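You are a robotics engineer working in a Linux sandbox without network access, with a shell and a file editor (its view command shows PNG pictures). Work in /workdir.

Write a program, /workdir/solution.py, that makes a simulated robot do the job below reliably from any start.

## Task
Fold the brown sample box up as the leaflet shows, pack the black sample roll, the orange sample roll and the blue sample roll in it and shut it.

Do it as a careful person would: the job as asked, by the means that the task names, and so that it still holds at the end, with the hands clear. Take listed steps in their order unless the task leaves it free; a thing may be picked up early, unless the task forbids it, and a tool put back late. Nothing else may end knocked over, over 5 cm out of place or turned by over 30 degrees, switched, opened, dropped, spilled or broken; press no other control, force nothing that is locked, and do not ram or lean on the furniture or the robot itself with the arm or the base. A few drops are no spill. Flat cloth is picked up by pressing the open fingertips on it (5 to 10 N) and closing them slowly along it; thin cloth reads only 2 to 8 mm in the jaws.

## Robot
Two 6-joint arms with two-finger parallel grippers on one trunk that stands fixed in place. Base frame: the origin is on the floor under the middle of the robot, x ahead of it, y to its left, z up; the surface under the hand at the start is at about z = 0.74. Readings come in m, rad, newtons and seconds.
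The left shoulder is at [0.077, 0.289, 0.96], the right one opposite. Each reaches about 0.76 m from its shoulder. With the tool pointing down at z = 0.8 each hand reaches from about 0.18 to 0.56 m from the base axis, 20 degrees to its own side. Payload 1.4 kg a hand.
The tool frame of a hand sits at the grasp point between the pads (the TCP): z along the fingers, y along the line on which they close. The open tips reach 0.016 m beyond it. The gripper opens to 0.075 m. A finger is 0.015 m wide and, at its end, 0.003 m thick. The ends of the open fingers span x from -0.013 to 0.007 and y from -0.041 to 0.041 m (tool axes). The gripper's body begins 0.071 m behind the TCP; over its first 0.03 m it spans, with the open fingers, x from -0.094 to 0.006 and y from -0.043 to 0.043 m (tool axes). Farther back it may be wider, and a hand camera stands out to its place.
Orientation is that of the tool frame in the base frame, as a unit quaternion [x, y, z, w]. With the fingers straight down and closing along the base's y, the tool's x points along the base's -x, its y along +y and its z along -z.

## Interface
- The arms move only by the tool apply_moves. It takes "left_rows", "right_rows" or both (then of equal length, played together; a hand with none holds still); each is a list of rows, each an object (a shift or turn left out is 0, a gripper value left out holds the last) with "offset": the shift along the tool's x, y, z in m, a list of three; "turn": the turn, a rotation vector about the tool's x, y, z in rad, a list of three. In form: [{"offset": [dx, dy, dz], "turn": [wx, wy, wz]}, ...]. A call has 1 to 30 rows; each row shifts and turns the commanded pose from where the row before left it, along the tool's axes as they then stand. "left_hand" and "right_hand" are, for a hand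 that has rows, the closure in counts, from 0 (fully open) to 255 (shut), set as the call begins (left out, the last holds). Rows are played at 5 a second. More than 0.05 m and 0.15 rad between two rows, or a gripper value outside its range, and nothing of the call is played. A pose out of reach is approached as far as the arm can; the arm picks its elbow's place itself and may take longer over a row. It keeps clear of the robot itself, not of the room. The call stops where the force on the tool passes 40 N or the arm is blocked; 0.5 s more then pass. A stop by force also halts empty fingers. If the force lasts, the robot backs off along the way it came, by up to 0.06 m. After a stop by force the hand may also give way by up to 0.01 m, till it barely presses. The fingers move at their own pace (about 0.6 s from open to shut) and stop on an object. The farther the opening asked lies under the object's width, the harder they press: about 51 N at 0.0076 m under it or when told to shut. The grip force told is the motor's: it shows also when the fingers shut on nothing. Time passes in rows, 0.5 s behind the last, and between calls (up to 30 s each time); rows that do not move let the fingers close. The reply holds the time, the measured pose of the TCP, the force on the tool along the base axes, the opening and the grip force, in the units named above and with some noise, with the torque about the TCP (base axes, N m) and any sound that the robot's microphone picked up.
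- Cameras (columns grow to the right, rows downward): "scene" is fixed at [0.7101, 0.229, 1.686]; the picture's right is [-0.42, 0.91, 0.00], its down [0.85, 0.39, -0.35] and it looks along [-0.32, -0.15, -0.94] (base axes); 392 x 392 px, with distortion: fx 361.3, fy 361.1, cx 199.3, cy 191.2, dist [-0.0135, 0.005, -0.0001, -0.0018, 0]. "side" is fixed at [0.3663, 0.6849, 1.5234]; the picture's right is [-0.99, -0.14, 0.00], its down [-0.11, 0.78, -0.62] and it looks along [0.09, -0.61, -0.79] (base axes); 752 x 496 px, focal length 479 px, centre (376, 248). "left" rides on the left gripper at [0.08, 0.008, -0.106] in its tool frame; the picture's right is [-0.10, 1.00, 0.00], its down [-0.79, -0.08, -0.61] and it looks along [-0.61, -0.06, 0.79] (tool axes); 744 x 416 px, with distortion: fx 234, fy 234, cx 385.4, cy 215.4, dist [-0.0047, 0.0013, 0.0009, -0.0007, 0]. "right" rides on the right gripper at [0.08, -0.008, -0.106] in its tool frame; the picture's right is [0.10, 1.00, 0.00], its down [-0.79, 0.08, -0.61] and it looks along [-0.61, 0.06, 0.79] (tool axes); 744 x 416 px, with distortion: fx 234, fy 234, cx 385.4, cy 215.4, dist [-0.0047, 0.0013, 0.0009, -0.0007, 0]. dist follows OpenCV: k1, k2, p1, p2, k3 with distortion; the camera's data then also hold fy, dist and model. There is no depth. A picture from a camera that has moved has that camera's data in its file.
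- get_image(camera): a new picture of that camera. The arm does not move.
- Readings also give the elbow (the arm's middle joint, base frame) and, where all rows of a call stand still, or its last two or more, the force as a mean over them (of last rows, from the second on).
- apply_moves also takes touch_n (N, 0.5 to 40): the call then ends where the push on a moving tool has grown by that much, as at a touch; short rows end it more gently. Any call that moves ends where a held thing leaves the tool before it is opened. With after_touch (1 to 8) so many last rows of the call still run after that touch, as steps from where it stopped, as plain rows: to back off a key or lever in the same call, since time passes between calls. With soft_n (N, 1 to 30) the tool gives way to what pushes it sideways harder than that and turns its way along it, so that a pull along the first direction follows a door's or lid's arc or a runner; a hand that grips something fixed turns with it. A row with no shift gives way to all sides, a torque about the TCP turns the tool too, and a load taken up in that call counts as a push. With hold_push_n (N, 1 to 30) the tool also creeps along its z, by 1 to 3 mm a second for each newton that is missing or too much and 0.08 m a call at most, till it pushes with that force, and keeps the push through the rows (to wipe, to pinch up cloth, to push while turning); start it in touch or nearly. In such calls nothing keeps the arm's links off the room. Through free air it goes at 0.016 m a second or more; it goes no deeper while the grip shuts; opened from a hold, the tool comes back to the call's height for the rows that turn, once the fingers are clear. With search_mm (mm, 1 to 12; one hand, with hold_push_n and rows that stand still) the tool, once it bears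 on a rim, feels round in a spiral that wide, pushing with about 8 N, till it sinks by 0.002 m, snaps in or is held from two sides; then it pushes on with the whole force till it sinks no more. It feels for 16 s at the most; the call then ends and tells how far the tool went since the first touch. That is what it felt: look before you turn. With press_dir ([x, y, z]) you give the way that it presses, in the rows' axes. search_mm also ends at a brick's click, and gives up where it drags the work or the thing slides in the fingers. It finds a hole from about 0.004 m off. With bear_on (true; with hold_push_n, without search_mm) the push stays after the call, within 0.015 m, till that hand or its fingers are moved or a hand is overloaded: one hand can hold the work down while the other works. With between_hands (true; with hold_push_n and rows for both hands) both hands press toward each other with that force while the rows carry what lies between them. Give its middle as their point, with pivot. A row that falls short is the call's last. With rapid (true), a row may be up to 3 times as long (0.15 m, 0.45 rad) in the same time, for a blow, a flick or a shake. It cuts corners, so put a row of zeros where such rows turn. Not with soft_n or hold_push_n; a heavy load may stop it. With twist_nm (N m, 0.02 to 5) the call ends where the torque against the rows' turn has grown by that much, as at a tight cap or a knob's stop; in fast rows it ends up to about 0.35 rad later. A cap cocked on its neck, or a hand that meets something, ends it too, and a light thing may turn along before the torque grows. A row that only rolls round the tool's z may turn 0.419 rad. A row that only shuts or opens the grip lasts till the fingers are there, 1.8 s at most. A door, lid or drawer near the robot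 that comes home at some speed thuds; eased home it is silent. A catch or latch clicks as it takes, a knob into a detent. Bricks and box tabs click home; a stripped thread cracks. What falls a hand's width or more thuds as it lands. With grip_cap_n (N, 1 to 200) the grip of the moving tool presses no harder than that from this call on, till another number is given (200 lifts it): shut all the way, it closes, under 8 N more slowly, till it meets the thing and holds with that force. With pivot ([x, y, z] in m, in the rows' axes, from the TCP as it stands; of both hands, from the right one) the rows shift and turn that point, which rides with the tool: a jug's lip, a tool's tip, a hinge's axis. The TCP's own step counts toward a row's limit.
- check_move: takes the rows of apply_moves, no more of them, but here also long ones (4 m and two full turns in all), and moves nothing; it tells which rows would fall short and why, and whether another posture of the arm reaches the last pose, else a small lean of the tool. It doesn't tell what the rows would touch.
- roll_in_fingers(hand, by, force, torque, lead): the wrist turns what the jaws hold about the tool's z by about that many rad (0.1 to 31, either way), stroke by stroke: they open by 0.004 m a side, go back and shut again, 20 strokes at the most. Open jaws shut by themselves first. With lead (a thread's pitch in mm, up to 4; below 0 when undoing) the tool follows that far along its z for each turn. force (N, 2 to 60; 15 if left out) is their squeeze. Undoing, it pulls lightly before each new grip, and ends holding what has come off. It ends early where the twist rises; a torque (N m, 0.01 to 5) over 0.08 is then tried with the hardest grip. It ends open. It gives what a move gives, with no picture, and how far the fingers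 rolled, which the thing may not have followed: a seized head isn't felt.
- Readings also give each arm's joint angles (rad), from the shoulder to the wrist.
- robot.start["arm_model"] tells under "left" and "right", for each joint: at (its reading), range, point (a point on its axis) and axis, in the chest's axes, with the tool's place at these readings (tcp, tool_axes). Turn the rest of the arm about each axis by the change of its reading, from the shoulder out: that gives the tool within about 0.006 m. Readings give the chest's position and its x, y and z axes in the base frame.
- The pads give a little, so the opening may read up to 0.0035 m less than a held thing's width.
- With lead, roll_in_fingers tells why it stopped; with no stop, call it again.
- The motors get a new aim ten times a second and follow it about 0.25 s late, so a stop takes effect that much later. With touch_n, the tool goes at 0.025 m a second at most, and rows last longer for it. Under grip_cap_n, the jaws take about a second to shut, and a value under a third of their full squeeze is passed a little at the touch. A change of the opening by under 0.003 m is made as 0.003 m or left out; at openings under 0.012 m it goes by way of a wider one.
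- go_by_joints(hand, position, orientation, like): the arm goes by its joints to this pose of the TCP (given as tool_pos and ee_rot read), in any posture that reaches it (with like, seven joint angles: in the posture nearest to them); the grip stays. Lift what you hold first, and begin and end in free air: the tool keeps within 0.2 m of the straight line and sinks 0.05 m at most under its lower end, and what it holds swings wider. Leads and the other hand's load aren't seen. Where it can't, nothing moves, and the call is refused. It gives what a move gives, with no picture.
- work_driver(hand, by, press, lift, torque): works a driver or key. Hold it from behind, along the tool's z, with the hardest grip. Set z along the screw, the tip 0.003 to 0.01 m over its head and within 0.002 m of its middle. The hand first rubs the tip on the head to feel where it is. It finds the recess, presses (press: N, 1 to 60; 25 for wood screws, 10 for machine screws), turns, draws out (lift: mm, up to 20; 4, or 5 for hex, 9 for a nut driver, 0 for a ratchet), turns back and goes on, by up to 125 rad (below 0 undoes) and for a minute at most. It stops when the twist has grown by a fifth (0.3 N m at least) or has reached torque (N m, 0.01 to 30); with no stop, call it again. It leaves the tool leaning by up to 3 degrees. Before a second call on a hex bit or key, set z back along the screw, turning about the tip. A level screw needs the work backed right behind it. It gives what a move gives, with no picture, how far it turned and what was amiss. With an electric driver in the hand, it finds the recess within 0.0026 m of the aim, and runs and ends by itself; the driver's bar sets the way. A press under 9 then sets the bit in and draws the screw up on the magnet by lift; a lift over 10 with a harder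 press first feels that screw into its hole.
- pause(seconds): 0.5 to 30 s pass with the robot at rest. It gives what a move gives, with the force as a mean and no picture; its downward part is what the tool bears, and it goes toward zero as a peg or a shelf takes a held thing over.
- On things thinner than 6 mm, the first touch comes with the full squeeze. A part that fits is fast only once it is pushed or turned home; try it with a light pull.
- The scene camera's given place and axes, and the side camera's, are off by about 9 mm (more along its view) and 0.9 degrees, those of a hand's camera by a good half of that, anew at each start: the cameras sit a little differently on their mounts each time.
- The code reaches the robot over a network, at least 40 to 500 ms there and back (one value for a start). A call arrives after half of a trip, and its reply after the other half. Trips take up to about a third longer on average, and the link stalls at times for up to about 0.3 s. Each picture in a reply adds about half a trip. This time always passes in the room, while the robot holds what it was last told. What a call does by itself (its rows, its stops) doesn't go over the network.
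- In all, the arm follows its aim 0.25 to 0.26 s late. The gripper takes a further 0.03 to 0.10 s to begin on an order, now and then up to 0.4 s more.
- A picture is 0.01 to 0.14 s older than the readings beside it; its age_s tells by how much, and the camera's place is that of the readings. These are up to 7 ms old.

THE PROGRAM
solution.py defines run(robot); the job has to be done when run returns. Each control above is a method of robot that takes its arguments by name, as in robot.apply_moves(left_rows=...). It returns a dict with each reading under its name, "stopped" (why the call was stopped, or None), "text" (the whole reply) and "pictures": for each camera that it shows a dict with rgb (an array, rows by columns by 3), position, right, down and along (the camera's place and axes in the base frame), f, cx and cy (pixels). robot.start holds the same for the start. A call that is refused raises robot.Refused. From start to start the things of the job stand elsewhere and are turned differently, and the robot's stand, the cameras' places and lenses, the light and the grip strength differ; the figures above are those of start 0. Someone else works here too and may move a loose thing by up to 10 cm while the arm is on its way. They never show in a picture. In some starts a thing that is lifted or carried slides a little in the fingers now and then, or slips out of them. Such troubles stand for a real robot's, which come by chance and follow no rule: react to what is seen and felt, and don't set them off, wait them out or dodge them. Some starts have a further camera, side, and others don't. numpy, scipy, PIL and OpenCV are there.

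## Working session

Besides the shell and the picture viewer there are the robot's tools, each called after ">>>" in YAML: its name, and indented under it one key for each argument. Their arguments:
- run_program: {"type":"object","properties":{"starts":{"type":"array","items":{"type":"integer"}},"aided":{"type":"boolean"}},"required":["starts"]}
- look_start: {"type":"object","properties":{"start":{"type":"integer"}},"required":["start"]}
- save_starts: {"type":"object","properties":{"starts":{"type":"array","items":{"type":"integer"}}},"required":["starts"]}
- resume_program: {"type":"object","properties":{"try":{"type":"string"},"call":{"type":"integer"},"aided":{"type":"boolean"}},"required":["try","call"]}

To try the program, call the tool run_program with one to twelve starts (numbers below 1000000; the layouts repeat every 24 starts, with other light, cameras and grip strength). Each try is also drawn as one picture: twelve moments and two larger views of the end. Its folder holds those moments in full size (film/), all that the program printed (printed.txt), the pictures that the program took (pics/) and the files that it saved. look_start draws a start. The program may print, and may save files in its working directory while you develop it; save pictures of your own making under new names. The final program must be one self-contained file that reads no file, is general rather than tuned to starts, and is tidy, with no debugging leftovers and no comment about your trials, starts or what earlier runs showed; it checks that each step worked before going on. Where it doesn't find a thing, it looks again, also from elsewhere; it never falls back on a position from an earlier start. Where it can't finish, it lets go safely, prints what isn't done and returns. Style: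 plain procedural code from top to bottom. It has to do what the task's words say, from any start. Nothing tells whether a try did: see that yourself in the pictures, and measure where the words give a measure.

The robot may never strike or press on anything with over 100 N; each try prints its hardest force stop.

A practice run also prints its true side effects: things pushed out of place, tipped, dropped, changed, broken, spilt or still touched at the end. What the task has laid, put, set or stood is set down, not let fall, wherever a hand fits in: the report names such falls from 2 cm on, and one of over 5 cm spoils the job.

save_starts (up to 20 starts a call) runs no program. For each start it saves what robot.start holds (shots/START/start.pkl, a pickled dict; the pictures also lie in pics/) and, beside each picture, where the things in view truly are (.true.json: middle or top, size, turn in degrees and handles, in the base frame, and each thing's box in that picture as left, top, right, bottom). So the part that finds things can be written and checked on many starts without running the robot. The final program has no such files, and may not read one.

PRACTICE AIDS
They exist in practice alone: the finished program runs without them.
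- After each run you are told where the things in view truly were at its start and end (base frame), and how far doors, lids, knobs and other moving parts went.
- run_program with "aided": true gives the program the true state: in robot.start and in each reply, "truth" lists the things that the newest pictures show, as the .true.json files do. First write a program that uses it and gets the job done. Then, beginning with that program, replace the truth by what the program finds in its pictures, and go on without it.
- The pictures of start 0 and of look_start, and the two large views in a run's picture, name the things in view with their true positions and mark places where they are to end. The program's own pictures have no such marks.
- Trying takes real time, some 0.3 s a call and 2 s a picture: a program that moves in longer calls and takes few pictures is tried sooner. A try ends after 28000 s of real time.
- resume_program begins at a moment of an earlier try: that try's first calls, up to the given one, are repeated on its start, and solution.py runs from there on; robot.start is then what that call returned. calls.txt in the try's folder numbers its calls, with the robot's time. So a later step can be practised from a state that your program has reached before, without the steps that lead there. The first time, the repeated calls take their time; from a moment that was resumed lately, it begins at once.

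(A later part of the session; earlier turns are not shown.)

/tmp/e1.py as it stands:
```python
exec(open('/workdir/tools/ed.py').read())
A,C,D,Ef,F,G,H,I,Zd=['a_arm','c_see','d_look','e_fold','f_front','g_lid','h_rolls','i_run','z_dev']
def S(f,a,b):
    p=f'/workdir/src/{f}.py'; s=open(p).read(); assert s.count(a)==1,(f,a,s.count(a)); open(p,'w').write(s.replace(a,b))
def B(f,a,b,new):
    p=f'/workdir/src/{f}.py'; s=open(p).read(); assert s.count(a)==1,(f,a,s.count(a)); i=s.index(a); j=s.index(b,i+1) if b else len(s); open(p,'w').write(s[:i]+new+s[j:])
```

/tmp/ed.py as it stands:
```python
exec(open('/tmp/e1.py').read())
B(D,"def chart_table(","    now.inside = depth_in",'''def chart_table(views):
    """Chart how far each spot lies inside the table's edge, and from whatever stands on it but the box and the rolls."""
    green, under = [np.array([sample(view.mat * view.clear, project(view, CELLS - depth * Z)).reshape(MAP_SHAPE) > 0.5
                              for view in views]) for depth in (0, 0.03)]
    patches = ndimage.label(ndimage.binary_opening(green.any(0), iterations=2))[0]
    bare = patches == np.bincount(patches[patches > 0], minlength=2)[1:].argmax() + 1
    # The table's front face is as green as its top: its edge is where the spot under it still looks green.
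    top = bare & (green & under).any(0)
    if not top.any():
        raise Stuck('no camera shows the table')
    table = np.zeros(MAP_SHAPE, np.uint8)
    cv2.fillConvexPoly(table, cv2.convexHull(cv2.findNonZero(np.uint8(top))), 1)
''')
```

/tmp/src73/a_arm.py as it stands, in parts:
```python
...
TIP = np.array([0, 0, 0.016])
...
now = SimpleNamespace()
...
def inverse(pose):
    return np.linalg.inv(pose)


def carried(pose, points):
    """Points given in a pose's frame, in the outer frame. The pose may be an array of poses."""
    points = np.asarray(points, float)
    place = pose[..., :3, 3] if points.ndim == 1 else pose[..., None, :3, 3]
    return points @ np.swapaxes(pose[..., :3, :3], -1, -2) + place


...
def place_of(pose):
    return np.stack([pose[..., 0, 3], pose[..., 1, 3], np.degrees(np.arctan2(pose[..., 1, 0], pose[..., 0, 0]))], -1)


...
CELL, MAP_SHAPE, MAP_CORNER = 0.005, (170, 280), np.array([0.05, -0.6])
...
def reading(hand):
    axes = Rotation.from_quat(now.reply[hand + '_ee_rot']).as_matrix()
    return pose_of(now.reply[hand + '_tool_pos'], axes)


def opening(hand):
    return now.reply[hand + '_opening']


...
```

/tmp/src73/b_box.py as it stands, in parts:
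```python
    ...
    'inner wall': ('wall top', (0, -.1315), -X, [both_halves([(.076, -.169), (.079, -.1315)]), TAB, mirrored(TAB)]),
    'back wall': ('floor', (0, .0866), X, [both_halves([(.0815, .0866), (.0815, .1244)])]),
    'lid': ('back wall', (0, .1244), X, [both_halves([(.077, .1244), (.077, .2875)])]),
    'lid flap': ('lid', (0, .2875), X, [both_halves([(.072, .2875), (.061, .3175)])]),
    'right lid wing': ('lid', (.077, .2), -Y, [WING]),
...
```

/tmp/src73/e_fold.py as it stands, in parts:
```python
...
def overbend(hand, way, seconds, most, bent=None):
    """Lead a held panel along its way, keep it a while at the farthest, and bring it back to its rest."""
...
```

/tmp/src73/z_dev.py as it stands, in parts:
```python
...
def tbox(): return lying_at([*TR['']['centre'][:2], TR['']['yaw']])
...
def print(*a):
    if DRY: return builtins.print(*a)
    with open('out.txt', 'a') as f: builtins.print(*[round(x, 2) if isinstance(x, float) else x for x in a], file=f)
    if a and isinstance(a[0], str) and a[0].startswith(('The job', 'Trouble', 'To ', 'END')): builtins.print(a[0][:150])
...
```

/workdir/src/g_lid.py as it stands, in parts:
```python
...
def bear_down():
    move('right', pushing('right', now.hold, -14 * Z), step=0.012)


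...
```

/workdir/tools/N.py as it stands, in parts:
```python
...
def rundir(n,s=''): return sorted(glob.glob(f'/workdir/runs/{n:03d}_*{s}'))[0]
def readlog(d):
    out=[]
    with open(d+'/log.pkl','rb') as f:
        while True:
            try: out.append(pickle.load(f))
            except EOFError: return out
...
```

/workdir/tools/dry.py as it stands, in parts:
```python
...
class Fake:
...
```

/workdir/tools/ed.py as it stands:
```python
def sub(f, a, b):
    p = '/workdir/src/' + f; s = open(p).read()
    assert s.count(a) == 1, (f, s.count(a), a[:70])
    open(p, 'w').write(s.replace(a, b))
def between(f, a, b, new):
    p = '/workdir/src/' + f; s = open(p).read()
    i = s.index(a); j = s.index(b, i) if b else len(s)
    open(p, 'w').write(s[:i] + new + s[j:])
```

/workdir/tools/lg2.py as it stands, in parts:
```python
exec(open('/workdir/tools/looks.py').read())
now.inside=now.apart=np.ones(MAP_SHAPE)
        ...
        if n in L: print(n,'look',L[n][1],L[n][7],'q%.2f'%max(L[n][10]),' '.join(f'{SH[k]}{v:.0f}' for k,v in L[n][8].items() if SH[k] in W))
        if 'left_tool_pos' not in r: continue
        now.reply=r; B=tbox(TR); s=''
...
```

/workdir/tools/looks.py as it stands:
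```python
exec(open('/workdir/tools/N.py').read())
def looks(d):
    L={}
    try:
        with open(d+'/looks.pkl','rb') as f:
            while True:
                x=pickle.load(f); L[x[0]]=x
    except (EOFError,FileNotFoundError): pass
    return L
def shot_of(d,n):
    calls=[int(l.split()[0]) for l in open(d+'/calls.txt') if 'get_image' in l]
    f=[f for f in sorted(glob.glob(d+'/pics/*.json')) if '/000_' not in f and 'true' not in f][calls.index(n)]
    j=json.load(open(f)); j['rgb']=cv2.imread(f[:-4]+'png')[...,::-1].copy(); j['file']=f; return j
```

View /workdir/v/a.png

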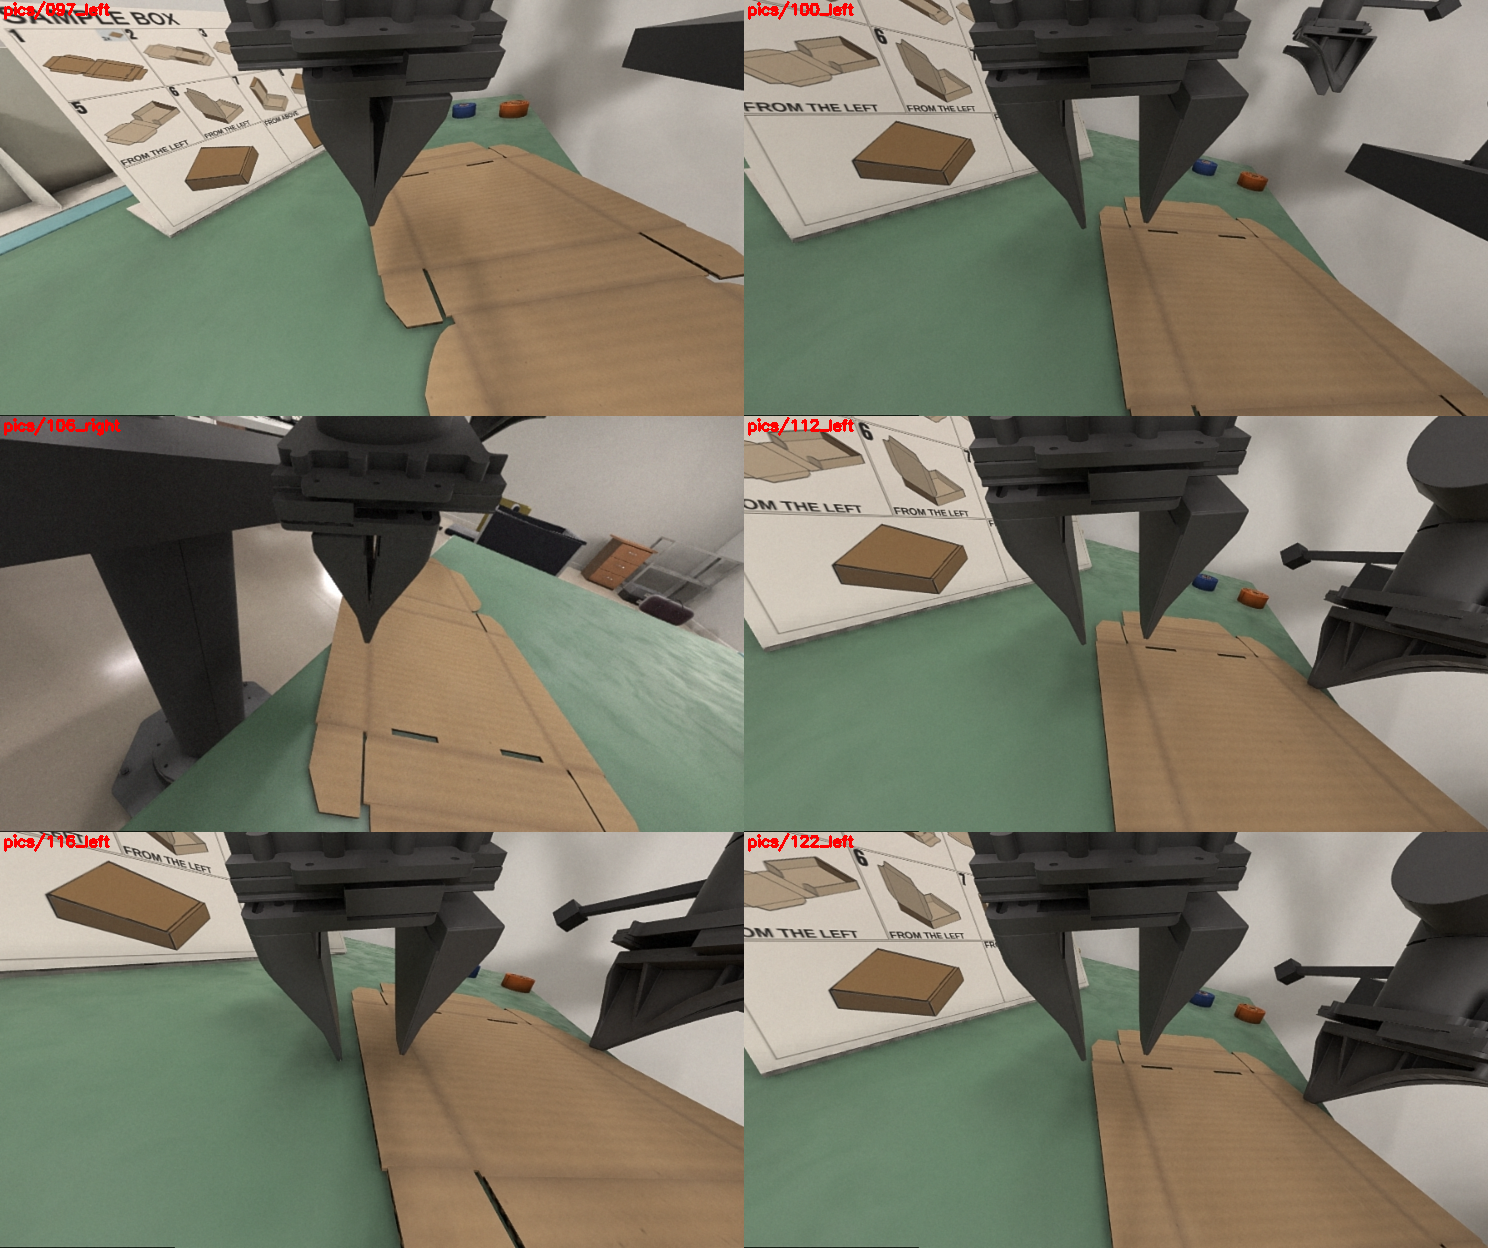

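View /workdir/v/b.png

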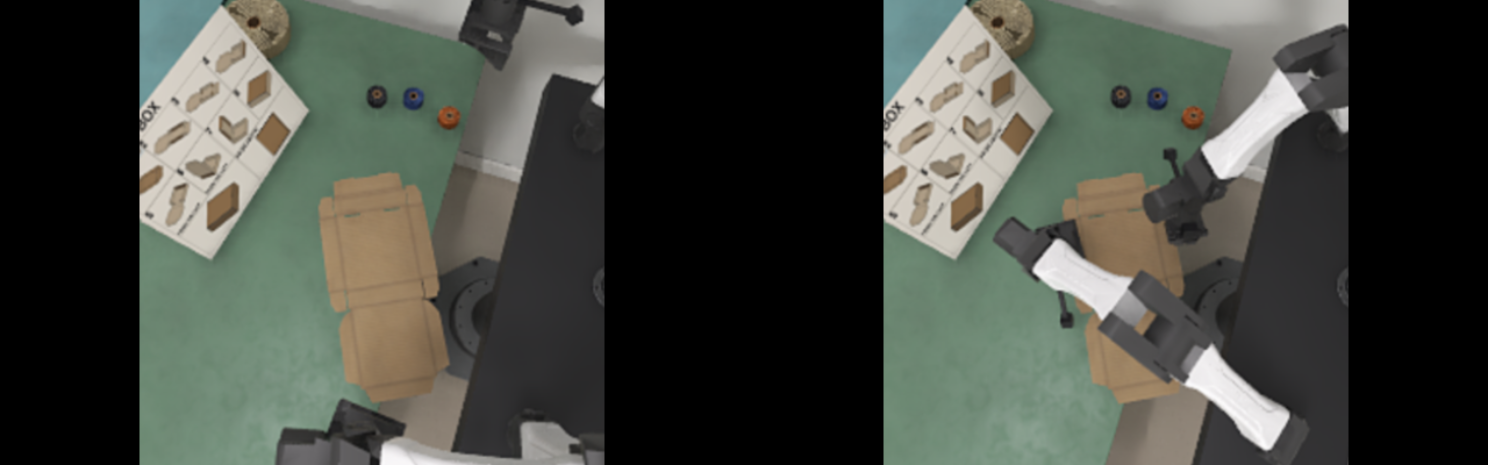

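```bash
cd /workdir; cat > /tmp/q.py <<'E'
import sys
exec(open('/workdir/tools/looks.py').read())
now.inside=now.apart=np.ones(MAP_SHAPE)
i=lambda v:str(np.round(v).astype(int).tolist()).replace(' ','')
for s,a,b in (('73',417,428),('73',443,453),('76',345,356),('94',388,402)):
  d=rundir(72,'start'+s); print(s); B=None
  for n,name,r,c,TR in readlog(d):
    if a<=n<=b and 'left_tool_pos' in r:
      now.reply=r; B=tbox(TR); t=TR['']
      P=lambda p:i(carried(inverse(B),p)*1000)
      T=inverse(B)@reading('left'); R=inverse(B)@reading('right')
      print(n,'tilt',t['tilt'],'cz',round(t['centre'][2]*1000-740),'lidpivot',P(TR['lid']['pivot']),'LID',round(TR['lid']['now']),'flpiv',P(TR['lid flap']['pivot']) if 'lid flap' in TR else '', 'FL',round(TR['lid flap']['now']) if 'lid flap' in TR else '','BW',round(TR['back wall']['now']) if 'back wall' in TR else '','L',i(carried(T,TIP)*1000),'ang',round(np.degrees(np.arctan2(-T[2,2],-T[1,2]))),'w%.1f'%(opening('left')*1000),'R',i(carried(R,TIP)*1000), i(place_of(B)*[1000,1000,1]))
E
python3 /tmp/q.py; sed -n 1,60p src/b_box.py
```

```text
73
417 tilt 24 cz 38 lidpivot [1,114,88] LID -1 flpiv [2,266,148] FL 0 BW 0 L [0,288,153] ang 37 w39.8 R [2,-87,15] [412,108,9]
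418 tilt 24 cz 37 lidpivot [1,114,86] LID -1 flpiv [1,267,143] FL 17 BW 0 L [0,288,153] ang 37 w2.0 R [2,-87,15] [412,108,9]
419 tilt 23 cz 35 lidpivot [0,115,82] LID 1 flpiv [1,267,142] FL 20 BW 0 L [0,286,154] ang 41 w2.0 R [1,-86,14] [415,103,9]
420 tilt 3 cz 12 lidpivot [0,121,34] LID 14 flpiv [-1,243,141] FL 1 BW 19 L [-2,262,153] ang 41 w2.0 R [1,-90,24] [415,127,9]
421 tilt 3 cz 6 lidpivot [1,119,30] LID 13 flpiv [0,239,140] FL 0 BW 31 L [-1,258,152] ang 41 w2.0 R [0,-91,16] [413,130,9]
422 tilt 2 cz 4 lidpivot [0,116,31] LID 65 flpiv [0,77,189] FL 0 BW 40 L [-2,67,199] ang 98 w2.0 R [-1,-92,16] [413,128,10]
423 tilt 2 cz 5 lidpivot [0,115,33] LID 64 flpiv [0,72,190] FL -3 BW 40 L [-2,60,201] ang 97 w2.0 R [1,-91,16] [413,128,9]
424 tilt 2 cz 5 lidpivot [0,115,33] LID 64 flpiv [0,71,190] FL -3 BW 40 L [-1,61,200] ang 97 w2.0 R [1,-91,16] [413,128,9]
425 tilt 2 cz 5 lidpivot [1,116,33] LID 64 flpiv [1,72,190] FL -3 BW 40 L [-1,61,201] ang 97 w2.0 R [-1,-90,16] [414,127,10]
426 tilt 0 cz 2 lidpivot [1,124,12] LID 51 flpiv [1,186,163] FL -2 BW 14 L [4,195,181] ang 62 w2.0 R [-1,-90,16] [414,127,10]
427 tilt 0 cz 2 lidpivot [1,123,15] LID 44 flpiv [2,196,160] FL 2 BW 19 L [3,194,180] ang 61 w25.0 R [-1,-90,16] [414,127,10]
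428 tilt 0 cz 2 lidpivot [1,124,13] LID 30 flpiv [2,236,131] FL 2 BW 16 L [-13,210,212] ang 61 w25.0 R [-1,-90,16] [414,127,10]
73
443 tilt 24 cz 38 lidpivot [1,110,96] LID 27 flpiv [3,181,242] FL 17 BW 16 L [8,182,265] ang 76 w2.0 R [2,-87,16] [412,109,9]
444 tilt 22 cz 33 lidpivot [-1,118,63] LID 57 flpiv [-2,214,195] FL 13 BW 16 L [1,223,218] ang 63 w2.0 R [2,-88,14] [417,107,8]
445 tilt 4 cz 19 lidpivot [1,121,40] LID 45 flpiv [3,182,192] FL -2 BW 6 L [7,190,215] ang 62 w2.0 R [1,-92,28] [412,136,9]
446 tilt 5 cz 11 lidpivot [1,120,36] LID 42 flpiv [4,179,188] FL -2 BW 25 L [8,188,211] ang 62 w2.0 R [0,-93,17] [409,138,9]
447 tilt 4 cz 8 lidpivot [-1,110,44] LID 49 flpiv [-1,82,205] FL -1 BW 51 L [0,70,222] ang 94 w2.0 R [1,-93,16] [414,134,8]
448 tilt 5 cz 9 lidpivot [1,106,48] LID 41 flpiv [0,77,209] FL -2 BW 58 L [1,66,227] ang 92 w2.0 R [-1,-92,16] [414,134,9]
449 tilt 5 cz 9 lidpivot [1,104,50] LID 38 flpiv [1,75,211] FL -2 BW 62 L [1,63,230] ang 92 w2.0 R [0,-92,16] [413,134,9]
450 tilt 5 cz 9 lidpivot [0,104,51] LID 38 flpiv [1,75,211] FL -2 BW 63 L [1,63,230] ang 92 w2.0 R [0,-92,16] [413,134,9]
451 tilt 1 cz 3 lidpivot [0,122,17] LID 50 flpiv [0,180,169] FL -9 BW 19 L [2,192,193] ang 56 w2.0 R [0,-92,16] [416,135,8]
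452 tilt 1 cz 4 lidpivot [0,121,23] LID 37 flpiv [0,195,168] FL 0 BW 25 L [0,192,186] ang 56 w25.0 R [0,-92,16] [416,134,8]
453 tilt 2 cz 4 lidpivot [0,120,24] LID 36 flpiv [0,193,170] FL 0 BW 28 L [-24,209,218] ang 56 w25.0 R [0,-92,16] [416,134,8]
76
345 tilt 26 cz 40 lidpivot [2,112,93] LID -1 flpiv [4,262,158] FL -1 BW 0 L [-4,270,165] ang 40 w40.1 R [0,-79,19] [395,45,10]
346 tilt 26 cz 40 lidpivot [2,112,93] LID 0 flpiv [3,261,159] FL 14 BW 0 L [-5,269,165] ang 40 w2.2 R [0,-79,19] [395,45,10]
347 tilt 25 cz 38 lidpivot [0,112,91] LID 3 flpiv [-1,257,167] FL 14 BW 0 L [-7,264,173] ang 44 w2.2 R [1,-78,18] [400,40,9]
348 tilt 5 cz 18 lidpivot [0,117,47] LID 13 flpiv [0,229,166] FL -4 BW 22 L [-7,236,172] ang 44 w2.2 R [-1,-82,24] [396,66,9]
349 tilt 6 cz 11 lidpivot [0,116,42] LID 12 flpiv [2,225,163] FL -5 BW 36 L [-4,233,170] ang 45 w2.2 R [-1,-84,15] [391,68,9]
350 tilt 5 cz 9 lidpivot [-1,85,54] LID 10 flpiv [0,49,213] FL -2 BW 93 L [-5,47,226] ang 101 w2.2 R [-2,-82,15] [396,65,7]
351 tilt 5 cz 9 lidpivot [0,84,54] LID 9 flpiv [1,46,213] FL -3 BW 95 L [-5,44,226] ang 100 w2.2 R [-2,-82,15] [396,65,7]
352 tilt 5 cz 9 lidpivot [0,83,54] LID 9 flpiv [0,44,212] FL -5 BW 96 L [-4,42,225] ang 100 w2.2 R [-2,-82,15] [396,65,7]
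353 tilt 4 cz 8 lidpivot [1,83,53] LID 8 flpiv [0,48,212] FL -4 BW 96 L [-5,46,225] ang 99 w2.2 R [-3,-82,15] [398,63,8]
354 tilt 1 cz 3 lidpivot [-1,104,39] LID 3 flpiv [-1,168,188] FL -4 BW 64 L [-7,173,199] ang 65 w2.2 R [-1,-83,15] [392,63,10]
355 tilt 1 cz 4 lidpivot [-1,105,39] LID 2 flpiv [-1,178,185] FL -1 BW 61 L [-2,172,198] ang 65 w25.2 R [-1,-83,15] [392,63,10]
356 tilt 1 cz 4 lidpivot [-1,114,32] LID 0 flpiv [-2,233,144] FL -1 BW 43 L [-8,191,234] ang 65 w25.2 R [-1,-83,15] [392,63,10]
94
388 tilt 0 cz 2 lidpivot [1,121,1] LID 0 flpiv [0,288,1] FL 0 BW 0 L [-61,377,194] ang 90 w75.0 R [3,-67,22] [404,19,9]
389 tilt 27 cz 43 lidpivot [-1,129,1] LID 0 flpiv [6,260,165] FL 0 BW -2 L [-63,384,194] ang 90 w75.0 R [3,-71,29] [407,12,9]
390 tilt 27 cz 43 lidpivot [-1,129,1] LID 0 flpiv [6,260,165] FL 0 BW -2 L [-64,384,193] ang 90 w40.0 R [3,-73,29] [407,12,9]
391 tilt 27 cz 43 lidpivot [3,112,98] LID -1 flpiv [6,260,165] FL 0 BW -2 L [-26,303,224] ang 40 w40.0 R [3,-73,29] [407,12,9]
393 tilt 27 cz 43 lidpivot [3,112,98] LID -1 flpiv [6,260,165] FL 0 BW -2 L [-5,290,195] ang 40 w40.0 R [3,-73,29] [407,12,9]
394 tilt 27 cz 43 lidpivot [3,112,98] LID -1 flpiv [6,260,165] FL 0 BW -2 L [-5,291,192] ang 40 w40.0 R [3,-73,29] [407,12,9]
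396 tilt 27 cz 43 lidpivot [3,112,98] LID -1 flpiv [6,260,165] FL 0 BW -2 L [6,269,172] ang 41 w40.0 R [3,-73,29] [407,12,9]
397 tilt 27 cz 43 lidpivot [3,112,98] LID -1 flpiv [6,260,165] FL 0 BW -2 L [5,269,172] ang 41 w40.0 R [3,-73,29] [407,12,9]
398 tilt 27 cz 43 lidpivot [3,112,98] LID 0 flpiv [6,260,164] FL 15 BW -2 L [4,268,171] ang 41 w2.1 R [3,-73,29] [407,12,9]
399 tilt 26 cz 41 lidpivot [2,112,96] LID 2 flpiv [4,256,173] FL 15 BW -2 L [2,262,180] ang 44 w2.1 R [2,-71,28] [411,7,9]
400 tilt 7 cz 18 lidpivot [1,117,50] LID 13 flpiv [3,228,170] FL -3 BW -2 L [1,234,177] ang 45 w2.1 R [3,-69,32] [405,32,8]
401 tilt 7 cz 14 lidpivot [0,116,47] LID 12 flpiv [3,225,169] FL -4 BW -2 L [2,232,176] ang 45 w2.1 R [0,-69,24] [403,34,8]
402 tilt 6 cz 11 lidpivot [1,95,56] LID 10 flpiv [3,100,219] FL -1 BW 77 L [1,102,231] ang 87 w2.1 R [-1,-69,23] [408,30,7]


# ------------------------------------------------------------------ the blank
# Its frame lies under the middle of the floor, u (x) to the right side wall and v (y) to the lid.

CARD = 0.003


def mirrored(outline):
    return [(-u, v) for u, v in outline[::-1]]


def both_halves(outline):
    return outline + mirrored(outline)


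SIDE = [(.0815, -.0832), (.1198, -.0832), (.1198, .0832), (.0815, .0832)]
FRONT_EAR = [(.085, -.0832), (.085, -.1325), (.1085, -.1325), (.118, -.114), (.118, -.0832)]
BACK_EAR = [(.118, .0832), (.118, .109), (.1085, .1285), (.085, .1285), (.085, .0832)]
WING = [(.077, .1295), (.085, .132), (.093, .138), (.1015, .1505), (.107, .164), (.107, .2697), (.077, .280)]
TAB = [(.029, -.169), (.029, -.172), (.061, -.172), (.061, -.169)]

# panel: the panel it hangs on, a point of its crease, the axis it folds up about, its convex pieces
PANELS = {
    'floor': (None, None, None, [both_halves([(.0815, -.0866), (.0815, .0866)])]),
    'right side': ('floor', (.0815, 0), -Y, [SIDE]),
    'left side': ('floor', (-.0815, 0), Y, [mirrored(SIDE)]),
    'right front ear': ('right side', (.1, -.0832), -X, [FRONT_EAR]),
    'left front ear': ('left side', (-.1, -.0832), -X, [mirrored(FRONT_EAR)]),
    'right back ear': ('right side', (.1, .0832), X, [BACK_EAR]),
    'left back ear': ('left side', (-.1, .0832), X, [mirrored(BACK_EAR)]),
    'front wall': ('floor', (0, -.0866), -X, [both_halves([(.083, -.1247), (.083, -.0866)])]),
    'wall top': ('front wall', (0, -.1247), -X, [both_halves([(.080, -.1315), (.080, -.1247)])]),
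    'inner wall': ('wall top', (0, -.1315), -X, [both_halves([(.076, -.169), (.079, -.1315)]), TAB, mirrored(TAB)]),
    'back wall': ('floor', (0, .0866), X, [both_halves([(.0815, .0866), (.0815, .1244)])]),
    'lid': ('back wall', (0, .1244), X, [both_halves([(.077, .1244), (.077, .2875)])]),
    'lid flap': ('lid', (0, .2875), X, [both_halves([(.072, .2875), (.061, .3175)])]),
    'right lid wing': ('lid', (.077, .2), -Y, [WING]),
    'left lid wing': ('lid', (-.077, .2), Y, [mirrored(WING)]),
}


def frame(panel, folds):
    """Where the folds (degrees by panel) take a panel from its place in the flat blank."""
    parent, crease, axis, _ = PANELS[panel]
    if parent is None:
        return np.eye(4)
    return frame(parent, folds) @ spin(axis, folds.get(panel, 0), np.array([*crease, CARD / 2]))


NAMES = list(PANELS)
CREASES = np.array([(*(PANELS[panel][1] or (0, 0)), CARD / 2) for panel in NAMES])
AXES = np.array([0 * X, *[PANELS[panel][2] for panel in NAMES[1:]]])


def hangs_on(panel, other):
    return panel is not None and (panel == other or hangs_on(PANELS[panel][0], other))


CARRIES = np.array([[hangs_on(panel, other) for other in NAMES] for panel in NAMES])
```

View /workdir/runs/073_start97/film.png

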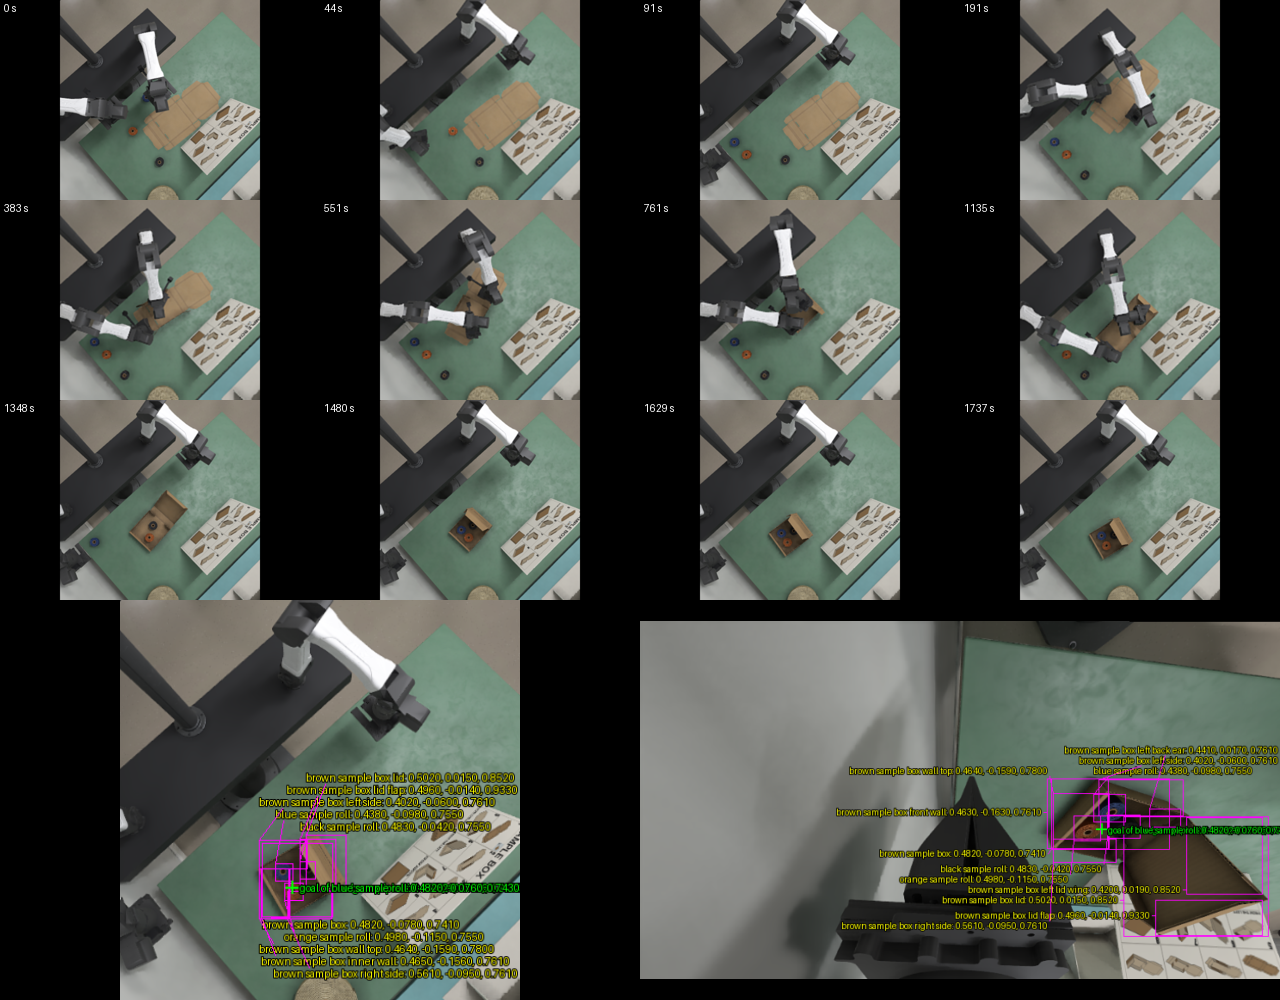

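```bash
cd /workdir; cat src/h_rolls.py; cat tools/dry.py
```

```text
# ------------------------------------------------------------------ the rolls

SLOTS = ((0.01, 0.035), (0.038, -0.03), (-0.032, -0.03))
ASIDE = grid(np.arange(0.28, 0.6, 0.02), (-0.32, -0.34, -0.36), [TABLE])
AROUND = grid(np.arange(-0.05, 0.051, 0.003), np.arange(-0.05, 0.051, 0.003), [0])


def roll_grips(pitches, yaws=(0, 20, -20, 40, -40, 60, -60, 90, -90)):
    """Ways to grip a roll, about its foot: at it and above it."""
    tools = np.array([tip_at((0.008 + pitch / 1e4) * Z, downward(yaw, pitch)) for pitch in pitches for yaw in yaws])
    return np.stack([tools, shift(0.07 * Z) @ tools], 1)


def rate_grips(ways, spots):
    return rate('right', np.array([shift(spot) for spot in spots]), ways)


def locate_roll(roll):
    """Find a roll on the table: from above it, or else with the right hand's camera from several places."""
    park('right')
    for camera, y in (('scene', None), ('right', None), ('right', -0.25), ('right', -0.05)):
        if y:
            travel('right', shift(0.38, y, 0.93) @ downward(0), 0.9)
        spot, like = find_roll(picture(camera), roll, CELLS[now.inside.ravel() > 0])
        if like > 0.62:
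            now.rolls[roll] = spot
            return
    raise Stuck(f'no camera shows the {roll} roll')


def see_roll(roll, spot):
    view = picture('right')
    spot, like = find_roll(view, roll, spot + AROUND)
    if like < 0.4:
        raise Stuck(f'the {roll} roll is not where it should be')
    return shift(fit_roll(view, roll, spot))


def pick_roll(roll, ways, later=0.5):
    """Grip the roll by the way that suits best, now and later. Gives that grip, and the roll's foot as the hand saw it."""
    spot = now.rolls[roll]
    others = [other + ROLL_RADIUS * CIRCLE + z * Z for name, other in now.rolls.items() if name != roll for z in (0.01, 0.025)]
    gaps = clearance(shift(spot) @ ways[:, 0], 0.075, np.vstack([*others, carried(now.box, surface(now.folds)) - 0.006 * Z]))
    suits = np.minimum(rate_grips(ways, [spot])[0], later)
    suits += (suits > 0.05) * (1 + np.minimum(gaps, 0.008).clip(-0.01) / 0.015) - rank(ways)
    grip, above = ways[suits.argmax()]
    set_jaws('right', 0.075, rows=1)
    travel('right', command_for('right', above, shift(spot)))
    foot = see_roll(roll, spot)
    for _ in range(3):
        settle('right', command_for('right', shift(0.03 * Z) @ grip, foot))
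        before, foot = foot, see_roll(roll, foot[:3, 3])
        if np.linalg.norm((foot - before)[:2, 3]) < 0.012:
            break
    correct('right', command_for('right', grip, foot), 4)
    set_jaws('right', 0, 15, 6)
    if not holds_roll('right'):
        raise Stuck(f'the fingers missed the {roll} roll')
    return grip, foot


def set_roll_down(tool):
    """Lower the held roll till it bears on what is under it, open the jaws a little and rise."""
    correct('right', shift(0.012 * Z) @ tool, 4)
    move('right', loaded('right', shift(-0.014 * Z) @ now.command['right'], -3 * Z), step=0.008)
    move('right', reading('right'))
    set_jaws('right', 0.066)
    withdraw('right')


def free_aside(roll):
    """How well each spot on the right suits a roll: on the table, clear of other things, and easy to take from."""
    free = [(on_map(now.inside, ASIDE) - 0.04) / 0.03, (apart(ASIDE) - 0.05) / 0.03,
            rate_grips(roll_grips((0, 15)), ASIDE).max(1) - 0.2,
            *[(np.linalg.norm(ASIDE - other, axis=1) - 0.075) / 0.03 for name, other in now.rolls.items() if name != roll]]
    return np.minimum(np.min(free, 0), 0.4)


def set_aside(roll):
    """Carry a roll, low over the table, to a free spot on the right, with an eye on whether the others have moved."""
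    ways, spot = roll_grips((0, 15, 28, 38, 44, 50)), now.rolls[roll]
    grip, foot = pick_roll(roll, ways, np.minimum(rate_grips(ways, ASIDE), free_aside(roll)[:, None]).max(0))
    move('right', command_for('right', shift(0.04 * Z) @ grip, foot), step=0.02)
    spots = CELLS[now.inside.ravel() > 0]
    for camera in ('scene', 'right'):
        view = picture(camera)
        sights = {other: find_roll(view, other, spots) for other in now.rolls if other != roll}
        now.rolls.update({other: found for other, (found, like) in sights.items() if like > 0.62})
        worth = np.minimum(rate_grips(np.array([[grip]]), ASIDE)[:, 0], free_aside(roll))
        goal = ASIDE[(worth - 0.5 * np.linalg.norm(ASIDE - spot, axis=1)).argmax()]
        there, spots = command_for('right', grip, shift(*goal[:2], foot[2, 3])), goal + 1.5 * AROUND
        move('right', shift(0.04 * Z) @ there, step=0.02)
    set_roll_down(there)
    now.rolls[roll] = goal


def easy_to_take(spot):
    return rate_grips(roll_grips((0, 15)), [spot]).max() > 0.2


def clear_rolls():
    for roll, spot in sorted(now.rolls.items(), key=lambda each: each[1][0]):
        if spot[1] > -0.275 or not easy_to_take(spot):
            set_aside(roll)


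def rolls_are_clear():
    for roll in ROLLS:
        locate_roll(roll)
    return all(spot[1] < -0.265 for spot in now.rolls.values())


def packing_ways(slot, pitches=(0, 15)):
    return shift(*slot, CARD) @ roll_grips(pitches, (0, 15, -15))


def pack(roll, slot):
    """Carry a roll low up to the box, lift it just over the front wall and set it down on the floor."""
    if now.hold is not None:
        release_front()
    if better_place(('right', packing_ways(slot))) is not None:
        hold_front(*closing_needs(), ('right', packing_ways(slot)))
        release_front()
    park('left')
    locate_roll(roll)
    if not easy_to_take(now.rolls[roll]):
        set_aside(roll)
    pitch = max((0, 15), key=lambda pitch: min(best_way('right', packing_ways(slot, [pitch]))[1], 0.3,
                                               rate_grips(roll_grips([pitch]), [now.rolls[roll]]).max()))
    tool = choose('right', packing_ways(slot, [pitch]))[0]
    grip, foot = pick_roll(roll, roll_grips([pitch]))
    now.seen['right'] = shift(0, 0, foot[2, 3] - TABLE) @ now.box
    before = shift(0, -0.15 - slot[1], 0) @ tool
    move('right', command_for('right', shift(0.038 * Z) @ grip, foot), command_for('right', shift(0.035 * Z) @ before),
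         step=0.02)
    look('right', afresh=True)
    correct('right', command_for('right', shift(0.05 * Z) @ before), 4)
    move('right', trailed('right', command_for('right', shift(0.05 * Z) @ tool), 4), step=0.02)
    look('right')
    correct('right', command_for('right', shift(0.04 * Z) @ tool), 4)
    set_roll_down(command_for('right', tool))


def find_in_box(roll):
    """Where in the box the right hand's last picture shows a roll, or None."""
    spots = grid(np.arange(-0.056, 0.057, 0.003), np.arange(-0.056, 0.063, 0.003), [CARD])
    spot, like = find_roll(now.view, roll, carried(now.seen['right'], spots))
    return carried(inverse(now.seen['right']), spot) if like > 0.4 else None


def is_packed(roll):
    overlook('right', ['floor'])
    if find_in_box(roll) is None:
        return False
    del now.rolls[roll]
    return True


def clear_walls():
    """A roll that lies against a wall is in the way of a wing or of the flap: set it a little farther in."""
    overlook('right', ['floor'])
    spots = {roll: find_in_box(roll) for roll in ROLLS}
    for roll, spot in spots.items():
        if spot is not None and (abs(spot[0]) > 0.048 or spot[1] < -0.044):
            now.rolls = {name: carried(now.box, each) for name, each in spots.items() if each is not None}
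            inward = now.box[:3, :3] @ (np.clip(spot, (-0.035, -0.033, 0), (0.035, 0.04, 1)) - spot)
            try:
                grip, foot = pick_roll(roll, roll_grips((0, 15, -12), np.arange(-90, 91, 15)))
            finally:
                now.rolls = {}
            move('right', command_for('right', shift(0.014 * Z) @ grip, foot), step=0.01)
            set_roll_down(command_for('right', grip, shift(inward) @ foot))
# dry.py START: run solution.py on a kinematic fake robot; the first look uses the saved start pictures
import sys,pickle,os,numpy as np,time,json
os.makedirs('/tmp/dry'+sys.argv[1],exist_ok=True); os.chdir('/tmp/dry'+sys.argv[1]); G={}; exec(open('/workdir/solution.py').read(),G); now=G['now']; R=G['Rotation']
st=pickle.load(open(f'/workdir/shots/{sys.argv[1]}/start.pkl','rb')); st.pop('truth',0)
T={t['name']:t for t in json.load(open(f'/workdir/shots/{sys.argv[1]}/pics/000_scene.true.json'))['things']}
class Fake:
    class Refused(Exception): pass
    def __init__(s):
        s.T={h:G['pose_of'](st[h+'_tool_pos'],R.from_quat(st[h+'_ee_rot']).as_matrix()) for h in G['SIGN']}; s.w={h:.075 for h in s.T}; s.t=0; s.cap=200; s.start=st; s.said={}
    def rep(s,text=''):
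        r={'stopped':None,'text':text,'t':s.t}
        for h,T in s.T.items(): r.update({h+'_tool_pos':T[:3,3].copy(),h+'_ee_rot':R.from_matrix(T[:3,:3]).as_quat(),h+'_opening':s.w[h] or (.05 if s.cap==15 and h=='right' else .008),h+'_grasp_force':0 if s.w[h] else 20,h+'_contact_force':np.zeros(3)})
        return r
    def say(s,what,h,g):
        f=sys._getframe(2); names=[]
        while f: names.append(f.f_code.co_name); f=f.f_back
        names=[n for n in names if n not in ('g','call','play','move','<lambda>')]
        if s.said.get(what,-9)<s.t-3: print('   !!!',what,h,round(g,3),names[:3]); s.said[what]=s.t
    def apply_moves(s,**k):
        s.cap=k.get('grip_cap_n',s.cap); free='travel' in [sys._getframe(i).f_code.co_name for i in range(1,5)]
        for h in s.T:
            if h+'_hand' in k: s.w[h]=.075*(1-k[h+'_hand']/255)
            for row in k.get(h+'_rows',[]):
                s.T[h]=s.T[h]@G['pose_of'](row['offset'],R.from_rotvec(row.get('turn',[0,0,0])).as_matrix()); s.t+=.2
                o=G['OTHER'][h]; g=G['gap_between'](G['posture'](h,s.T[h])[2],G['arm_balls'](o,s.T[o]))
                if g<0: s.say('arms',h,g)
                if free:
                    g=G['clearance'](s.T[h]@G['shift'](now.tips[h]),s.w[h],G['carried'](now.box,G['surface'](now.folds)))
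                    if g<.006: s.say('card',h,g)
        s.t+=.8; return s.rep('click' if 'press_wall_top' in [sys._getframe(i).f_code.co_name for i in range(1,6)] else '')
    def pause(s,seconds): s.t+=seconds; return s.rep()
def look(h,afresh=False): now.seen[h]=now.box; now.view=None; return True
G['look']=look; G['survey']=lambda:None; al=G['align']; G['align']=lambda v:al(v[:3]); G['best_match']=lambda v,b,*c:(now.folds.update(c[-1] if len(c)==2 else c[0]),int(len(c)==2))[1]; pic=G['picture']; G['picture']=lambda c,s=None:pic(c,s) if s else None; G['see_lift']=lambda a:(G['travel']('left',G['command_for']('left',a),.8),2)[1]
G['locate_roll']=lambda r:now.rolls.setdefault(r,np.array([*T[r+' sample roll']['centre'][:2],.74])); G['see_roll']=lambda r,s:G['shift'](s); G['find_roll']=lambda v,r,s:(now.rolls.get(r),1)
tb=G['tip_in_box']; G['tip_in_box']=lambda h:tb(h)*[1,1,.3 if sys._getframe(1).f_code.co_name in('',) else 1]
tell=G['tell']; G['tell']=lambda tag='',h=None,every=False: tell(tag,None,False) if tag.split()[0] in ('==','carry_for','push_blank') or '-v' in sys.argv else None
mv=G['move']
def move(h,*p,**k):
    mv(h,*p,**k)
    if now.command[h] is not p[-1]: print('   !!! short',h,sys._getframe(1).f_code.co_name,sys._getframe(2).f_code.co_name,G['posture'](h,p[-1])[0].round(2),'%.3f'%G['posture'](h,p[-1])[1])
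G['move']=move; G['DRY']=True; G['print']=lambda *a:None if 'click' in str(a) else print(*a); G['run'](Fake())
```

```bash
cd /workdir; cat > /tmp/p.py <<'E'
exec(open('/tmp/e1.py').read())
S(G,"    bear_down()\n    overbend('left', way, 30, 8 + 3 * min(now.attempt, 2))","    bear_down()\n    now.seen['left'] = flat\n    overbend('left', way, 30, 8 + 2 * min(now.attempt, 2))")
S(G,"(0.016 + 0.007 * min(now.attempt, 3))","(0.016 + 0.006 * min(now.attempt, 3))")
E
python3 /tmp/p.py; ./mk -
cat > tools/heave.py <<'E'
# heave.py START : where the blank is slid for the heave, with margins to the table's edge
import sys
src=open('/workdir/tools/dry.py').read().rsplit("G['run'](Fake())",1)[0]
exec(src)
G['print']=lambda *a:None
class Done(Exception): pass
sb=G['slide_blank_for']; pb=G['push_blank']; N=[0]
def push(*a): N[0]+=1; return pb(*a)
G['push_blank']=push
def slide(*needs):
    p0=G['place_of'](now.box); sb(*needs); m=lambda u,v:int(1000*G['on_map'](now.inside,G['carried'](now.box,(u,v,0))))
    edge=G['CELLS'][(now.inside.ravel()>0)&(abs(G['CELLS'][:,1]-.05)<.004)][:,0].min()
    print(sys.argv[1],'edge %.3f'%edge,(p0*[1000,1000,1]).round(),'->',(G['place_of'](now.box)*[1000,1000,1]).round(),'pushes',N[0],'clamp',m(-.094,-.03),'creaseback',m(-.082,.085),'com',m(0,.07),'lidcorner',m(-.107,.27),'meets',[round(float(G['meets'](now.box,*n)),2) for n in needs],'room %.2f'%G['room'](now.box))
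    raise Done
G['slide_blank_for']=slide
try: G['run'](Fake())
except Done: pass
E
seq 0 23 | xargs -P2 -I{} sh -c 'timeout 120 python3 tools/heave.py {} 2>&1 | tail -1'
```

```text
1 edge 0.195 [495.  88.  -4.] -> [383.  99.  -6.] pushes 1 clamp 95 creaseback 120 com 200 lidcorner 115 meets [0.26, 0.78] room 4.01
0 edge 0.215 [407. 150. -11.] -> [379. 105.   5.] pushes 2 clamp 80 creaseback 80 com 160 lidcorner 35 meets [0.55, 0.71] room 4.00
2 edge 0.310 [503.  51.   7.] -> [436.  61.  28.] pushes 1 clamp 60 creaseback 20 com 100 lidcorner -95 meets [0.46, 1.0] room 2.33
3 edge 0.250 [450. 203.   0.] -> [413.  77.  29.] pushes 2 clamp 100 creaseback 55 com 135 lidcorner -60 meets [0.91, 1.0] room 3.50
5 edge 0.220 [412. 101.  35.] -> [412. 101.  35.] pushes 0 clamp 135 creaseback 80 com 150 lidcorner -55 meets [0.97, 1.0] room 2.01
4 edge 0.195 [394. 128.   8.] -> [395.  81.  15.] pushes 1 clamp 120 creaseback 105 com 190 lidcorner 30 meets [0.62, 0.99] room 5.17
6 edge 0.310 [486.  18.  -7.] -> [415.  -3.  30.] pushes 2 clamp 45 creaseback -10 com 75 lidcorner -130 meets [0.82, 1.0] room 1.50
7 edge 0.250 [400. -30. -30.] -> [381.   4.  19.] pushes 2 clamp 55 creaseback 30 com 115 lidcorner -65 meets [0.8, 0.97] room 2.67
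8 edge 0.250 [428.  76.   9.] -> [389.  84.  21.] pushes 1 clamp 65 creaseback 30 com 115 lidcorner -60 meets [0.91, 0.99] room 2.83
9 edge 0.215 [459. 125. -15.] -> [402. 105.   5.] pushes 1 clamp 100 creaseback 105 com 185 lidcorner 55 meets [0.33, 0.97] room 5.00
10 edge 0.305 [505.  13.  20.] -> [423. -24.  30.] pushes 1 clamp 55 creaseback 10 com 90 lidcorner -105 meets [0.47, 1.0] room 2.00
11 edge 0.200 [453. 126. -26.] -> [412.  75.  18.] pushes 2 clamp 135 creaseback 115 com 195 lidcorner 25 meets [0.42, 1.0] room 4.50
12 edge 0.270 [503. 229.   9.] -> [381. 106.  27.] pushes 2 clamp 45 creaseback 10 com 90 lidcorner -95 meets [0.97, 0.99] room 2.00
13 edge 0.310 [523. 205.  60.] -> [473. 105.  39.] pushes 1 clamp 115 creaseback 50 com 125 lidcorner -90 meets [0.52, 1.0] room 3.17
14 edge 0.355 [491.  81.   6.] -> [454. 106.  34.] pushes 2 clamp 40 creaseback -15 com 65 lidcorner -145 meets [0.62, 1.0] room 1.17
15 edge 0.210 [401. 105. -34.] -> [377. 105.   0.] pushes 2 clamp 80 creaseback 90 com 170 lidcorner 65 meets [0.61, 0.72] room 4.50
16 edge 0.195 [387. 111.   2.] -> [387. 111.   2.] pushes 0 clamp 105 creaseback 115 com 195 lidcorner 75 meets [0.6, 0.94] room 5.33
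17 edge 0.205 [454. 231. -16.] -> [404. 105.  16.] pushes 2 clamp 120 creaseback 95 com 180 lidcorner 25 meets [0.55, 0.99] room 3.47
18 edge 0.310 [448.  84.  37.] -> [448.  84.  37.] pushes 0 clamp 85 creaseback 25 com 100 lidcorner -105 meets [0.91, 1.0] room 2.33
19 edge 0.215 [424. 219.  -8.] -> [405. 127.   5.] pushes 1 clamp 105 creaseback 105 com 190 lidcorner 61 meets [0.57, 1.0] room 1.50
20 edge 0.255 [494. 131.  18.] -> [404.  93.  29.] pushes 1 clamp 85 creaseback 40 com 120 lidcorner -75 meets [0.91, 1.0] room 3.00
21 edge 0.200 [465.  66.  -4.] -> [401.  89.  16.] pushes 1 clamp 125 creaseback 105 com 182 lidcorner 25 meets [0.61, 0.99] room 5.14
23 edge 0.255 [420.  86.  12.] -> [403.  81.  24.] pushes 1 clamp 80 creaseback 45 com 125 lidcorner -55 meets [0.91, 1.0] room 3.17
22 edge 0.255 [436. 264.  -9.] -> [389.  81.  25.] pushes 3 clamp 65 creaseback 35 com 115 lidcorner -66 meets [0.91, 0.99] room 2.83
```

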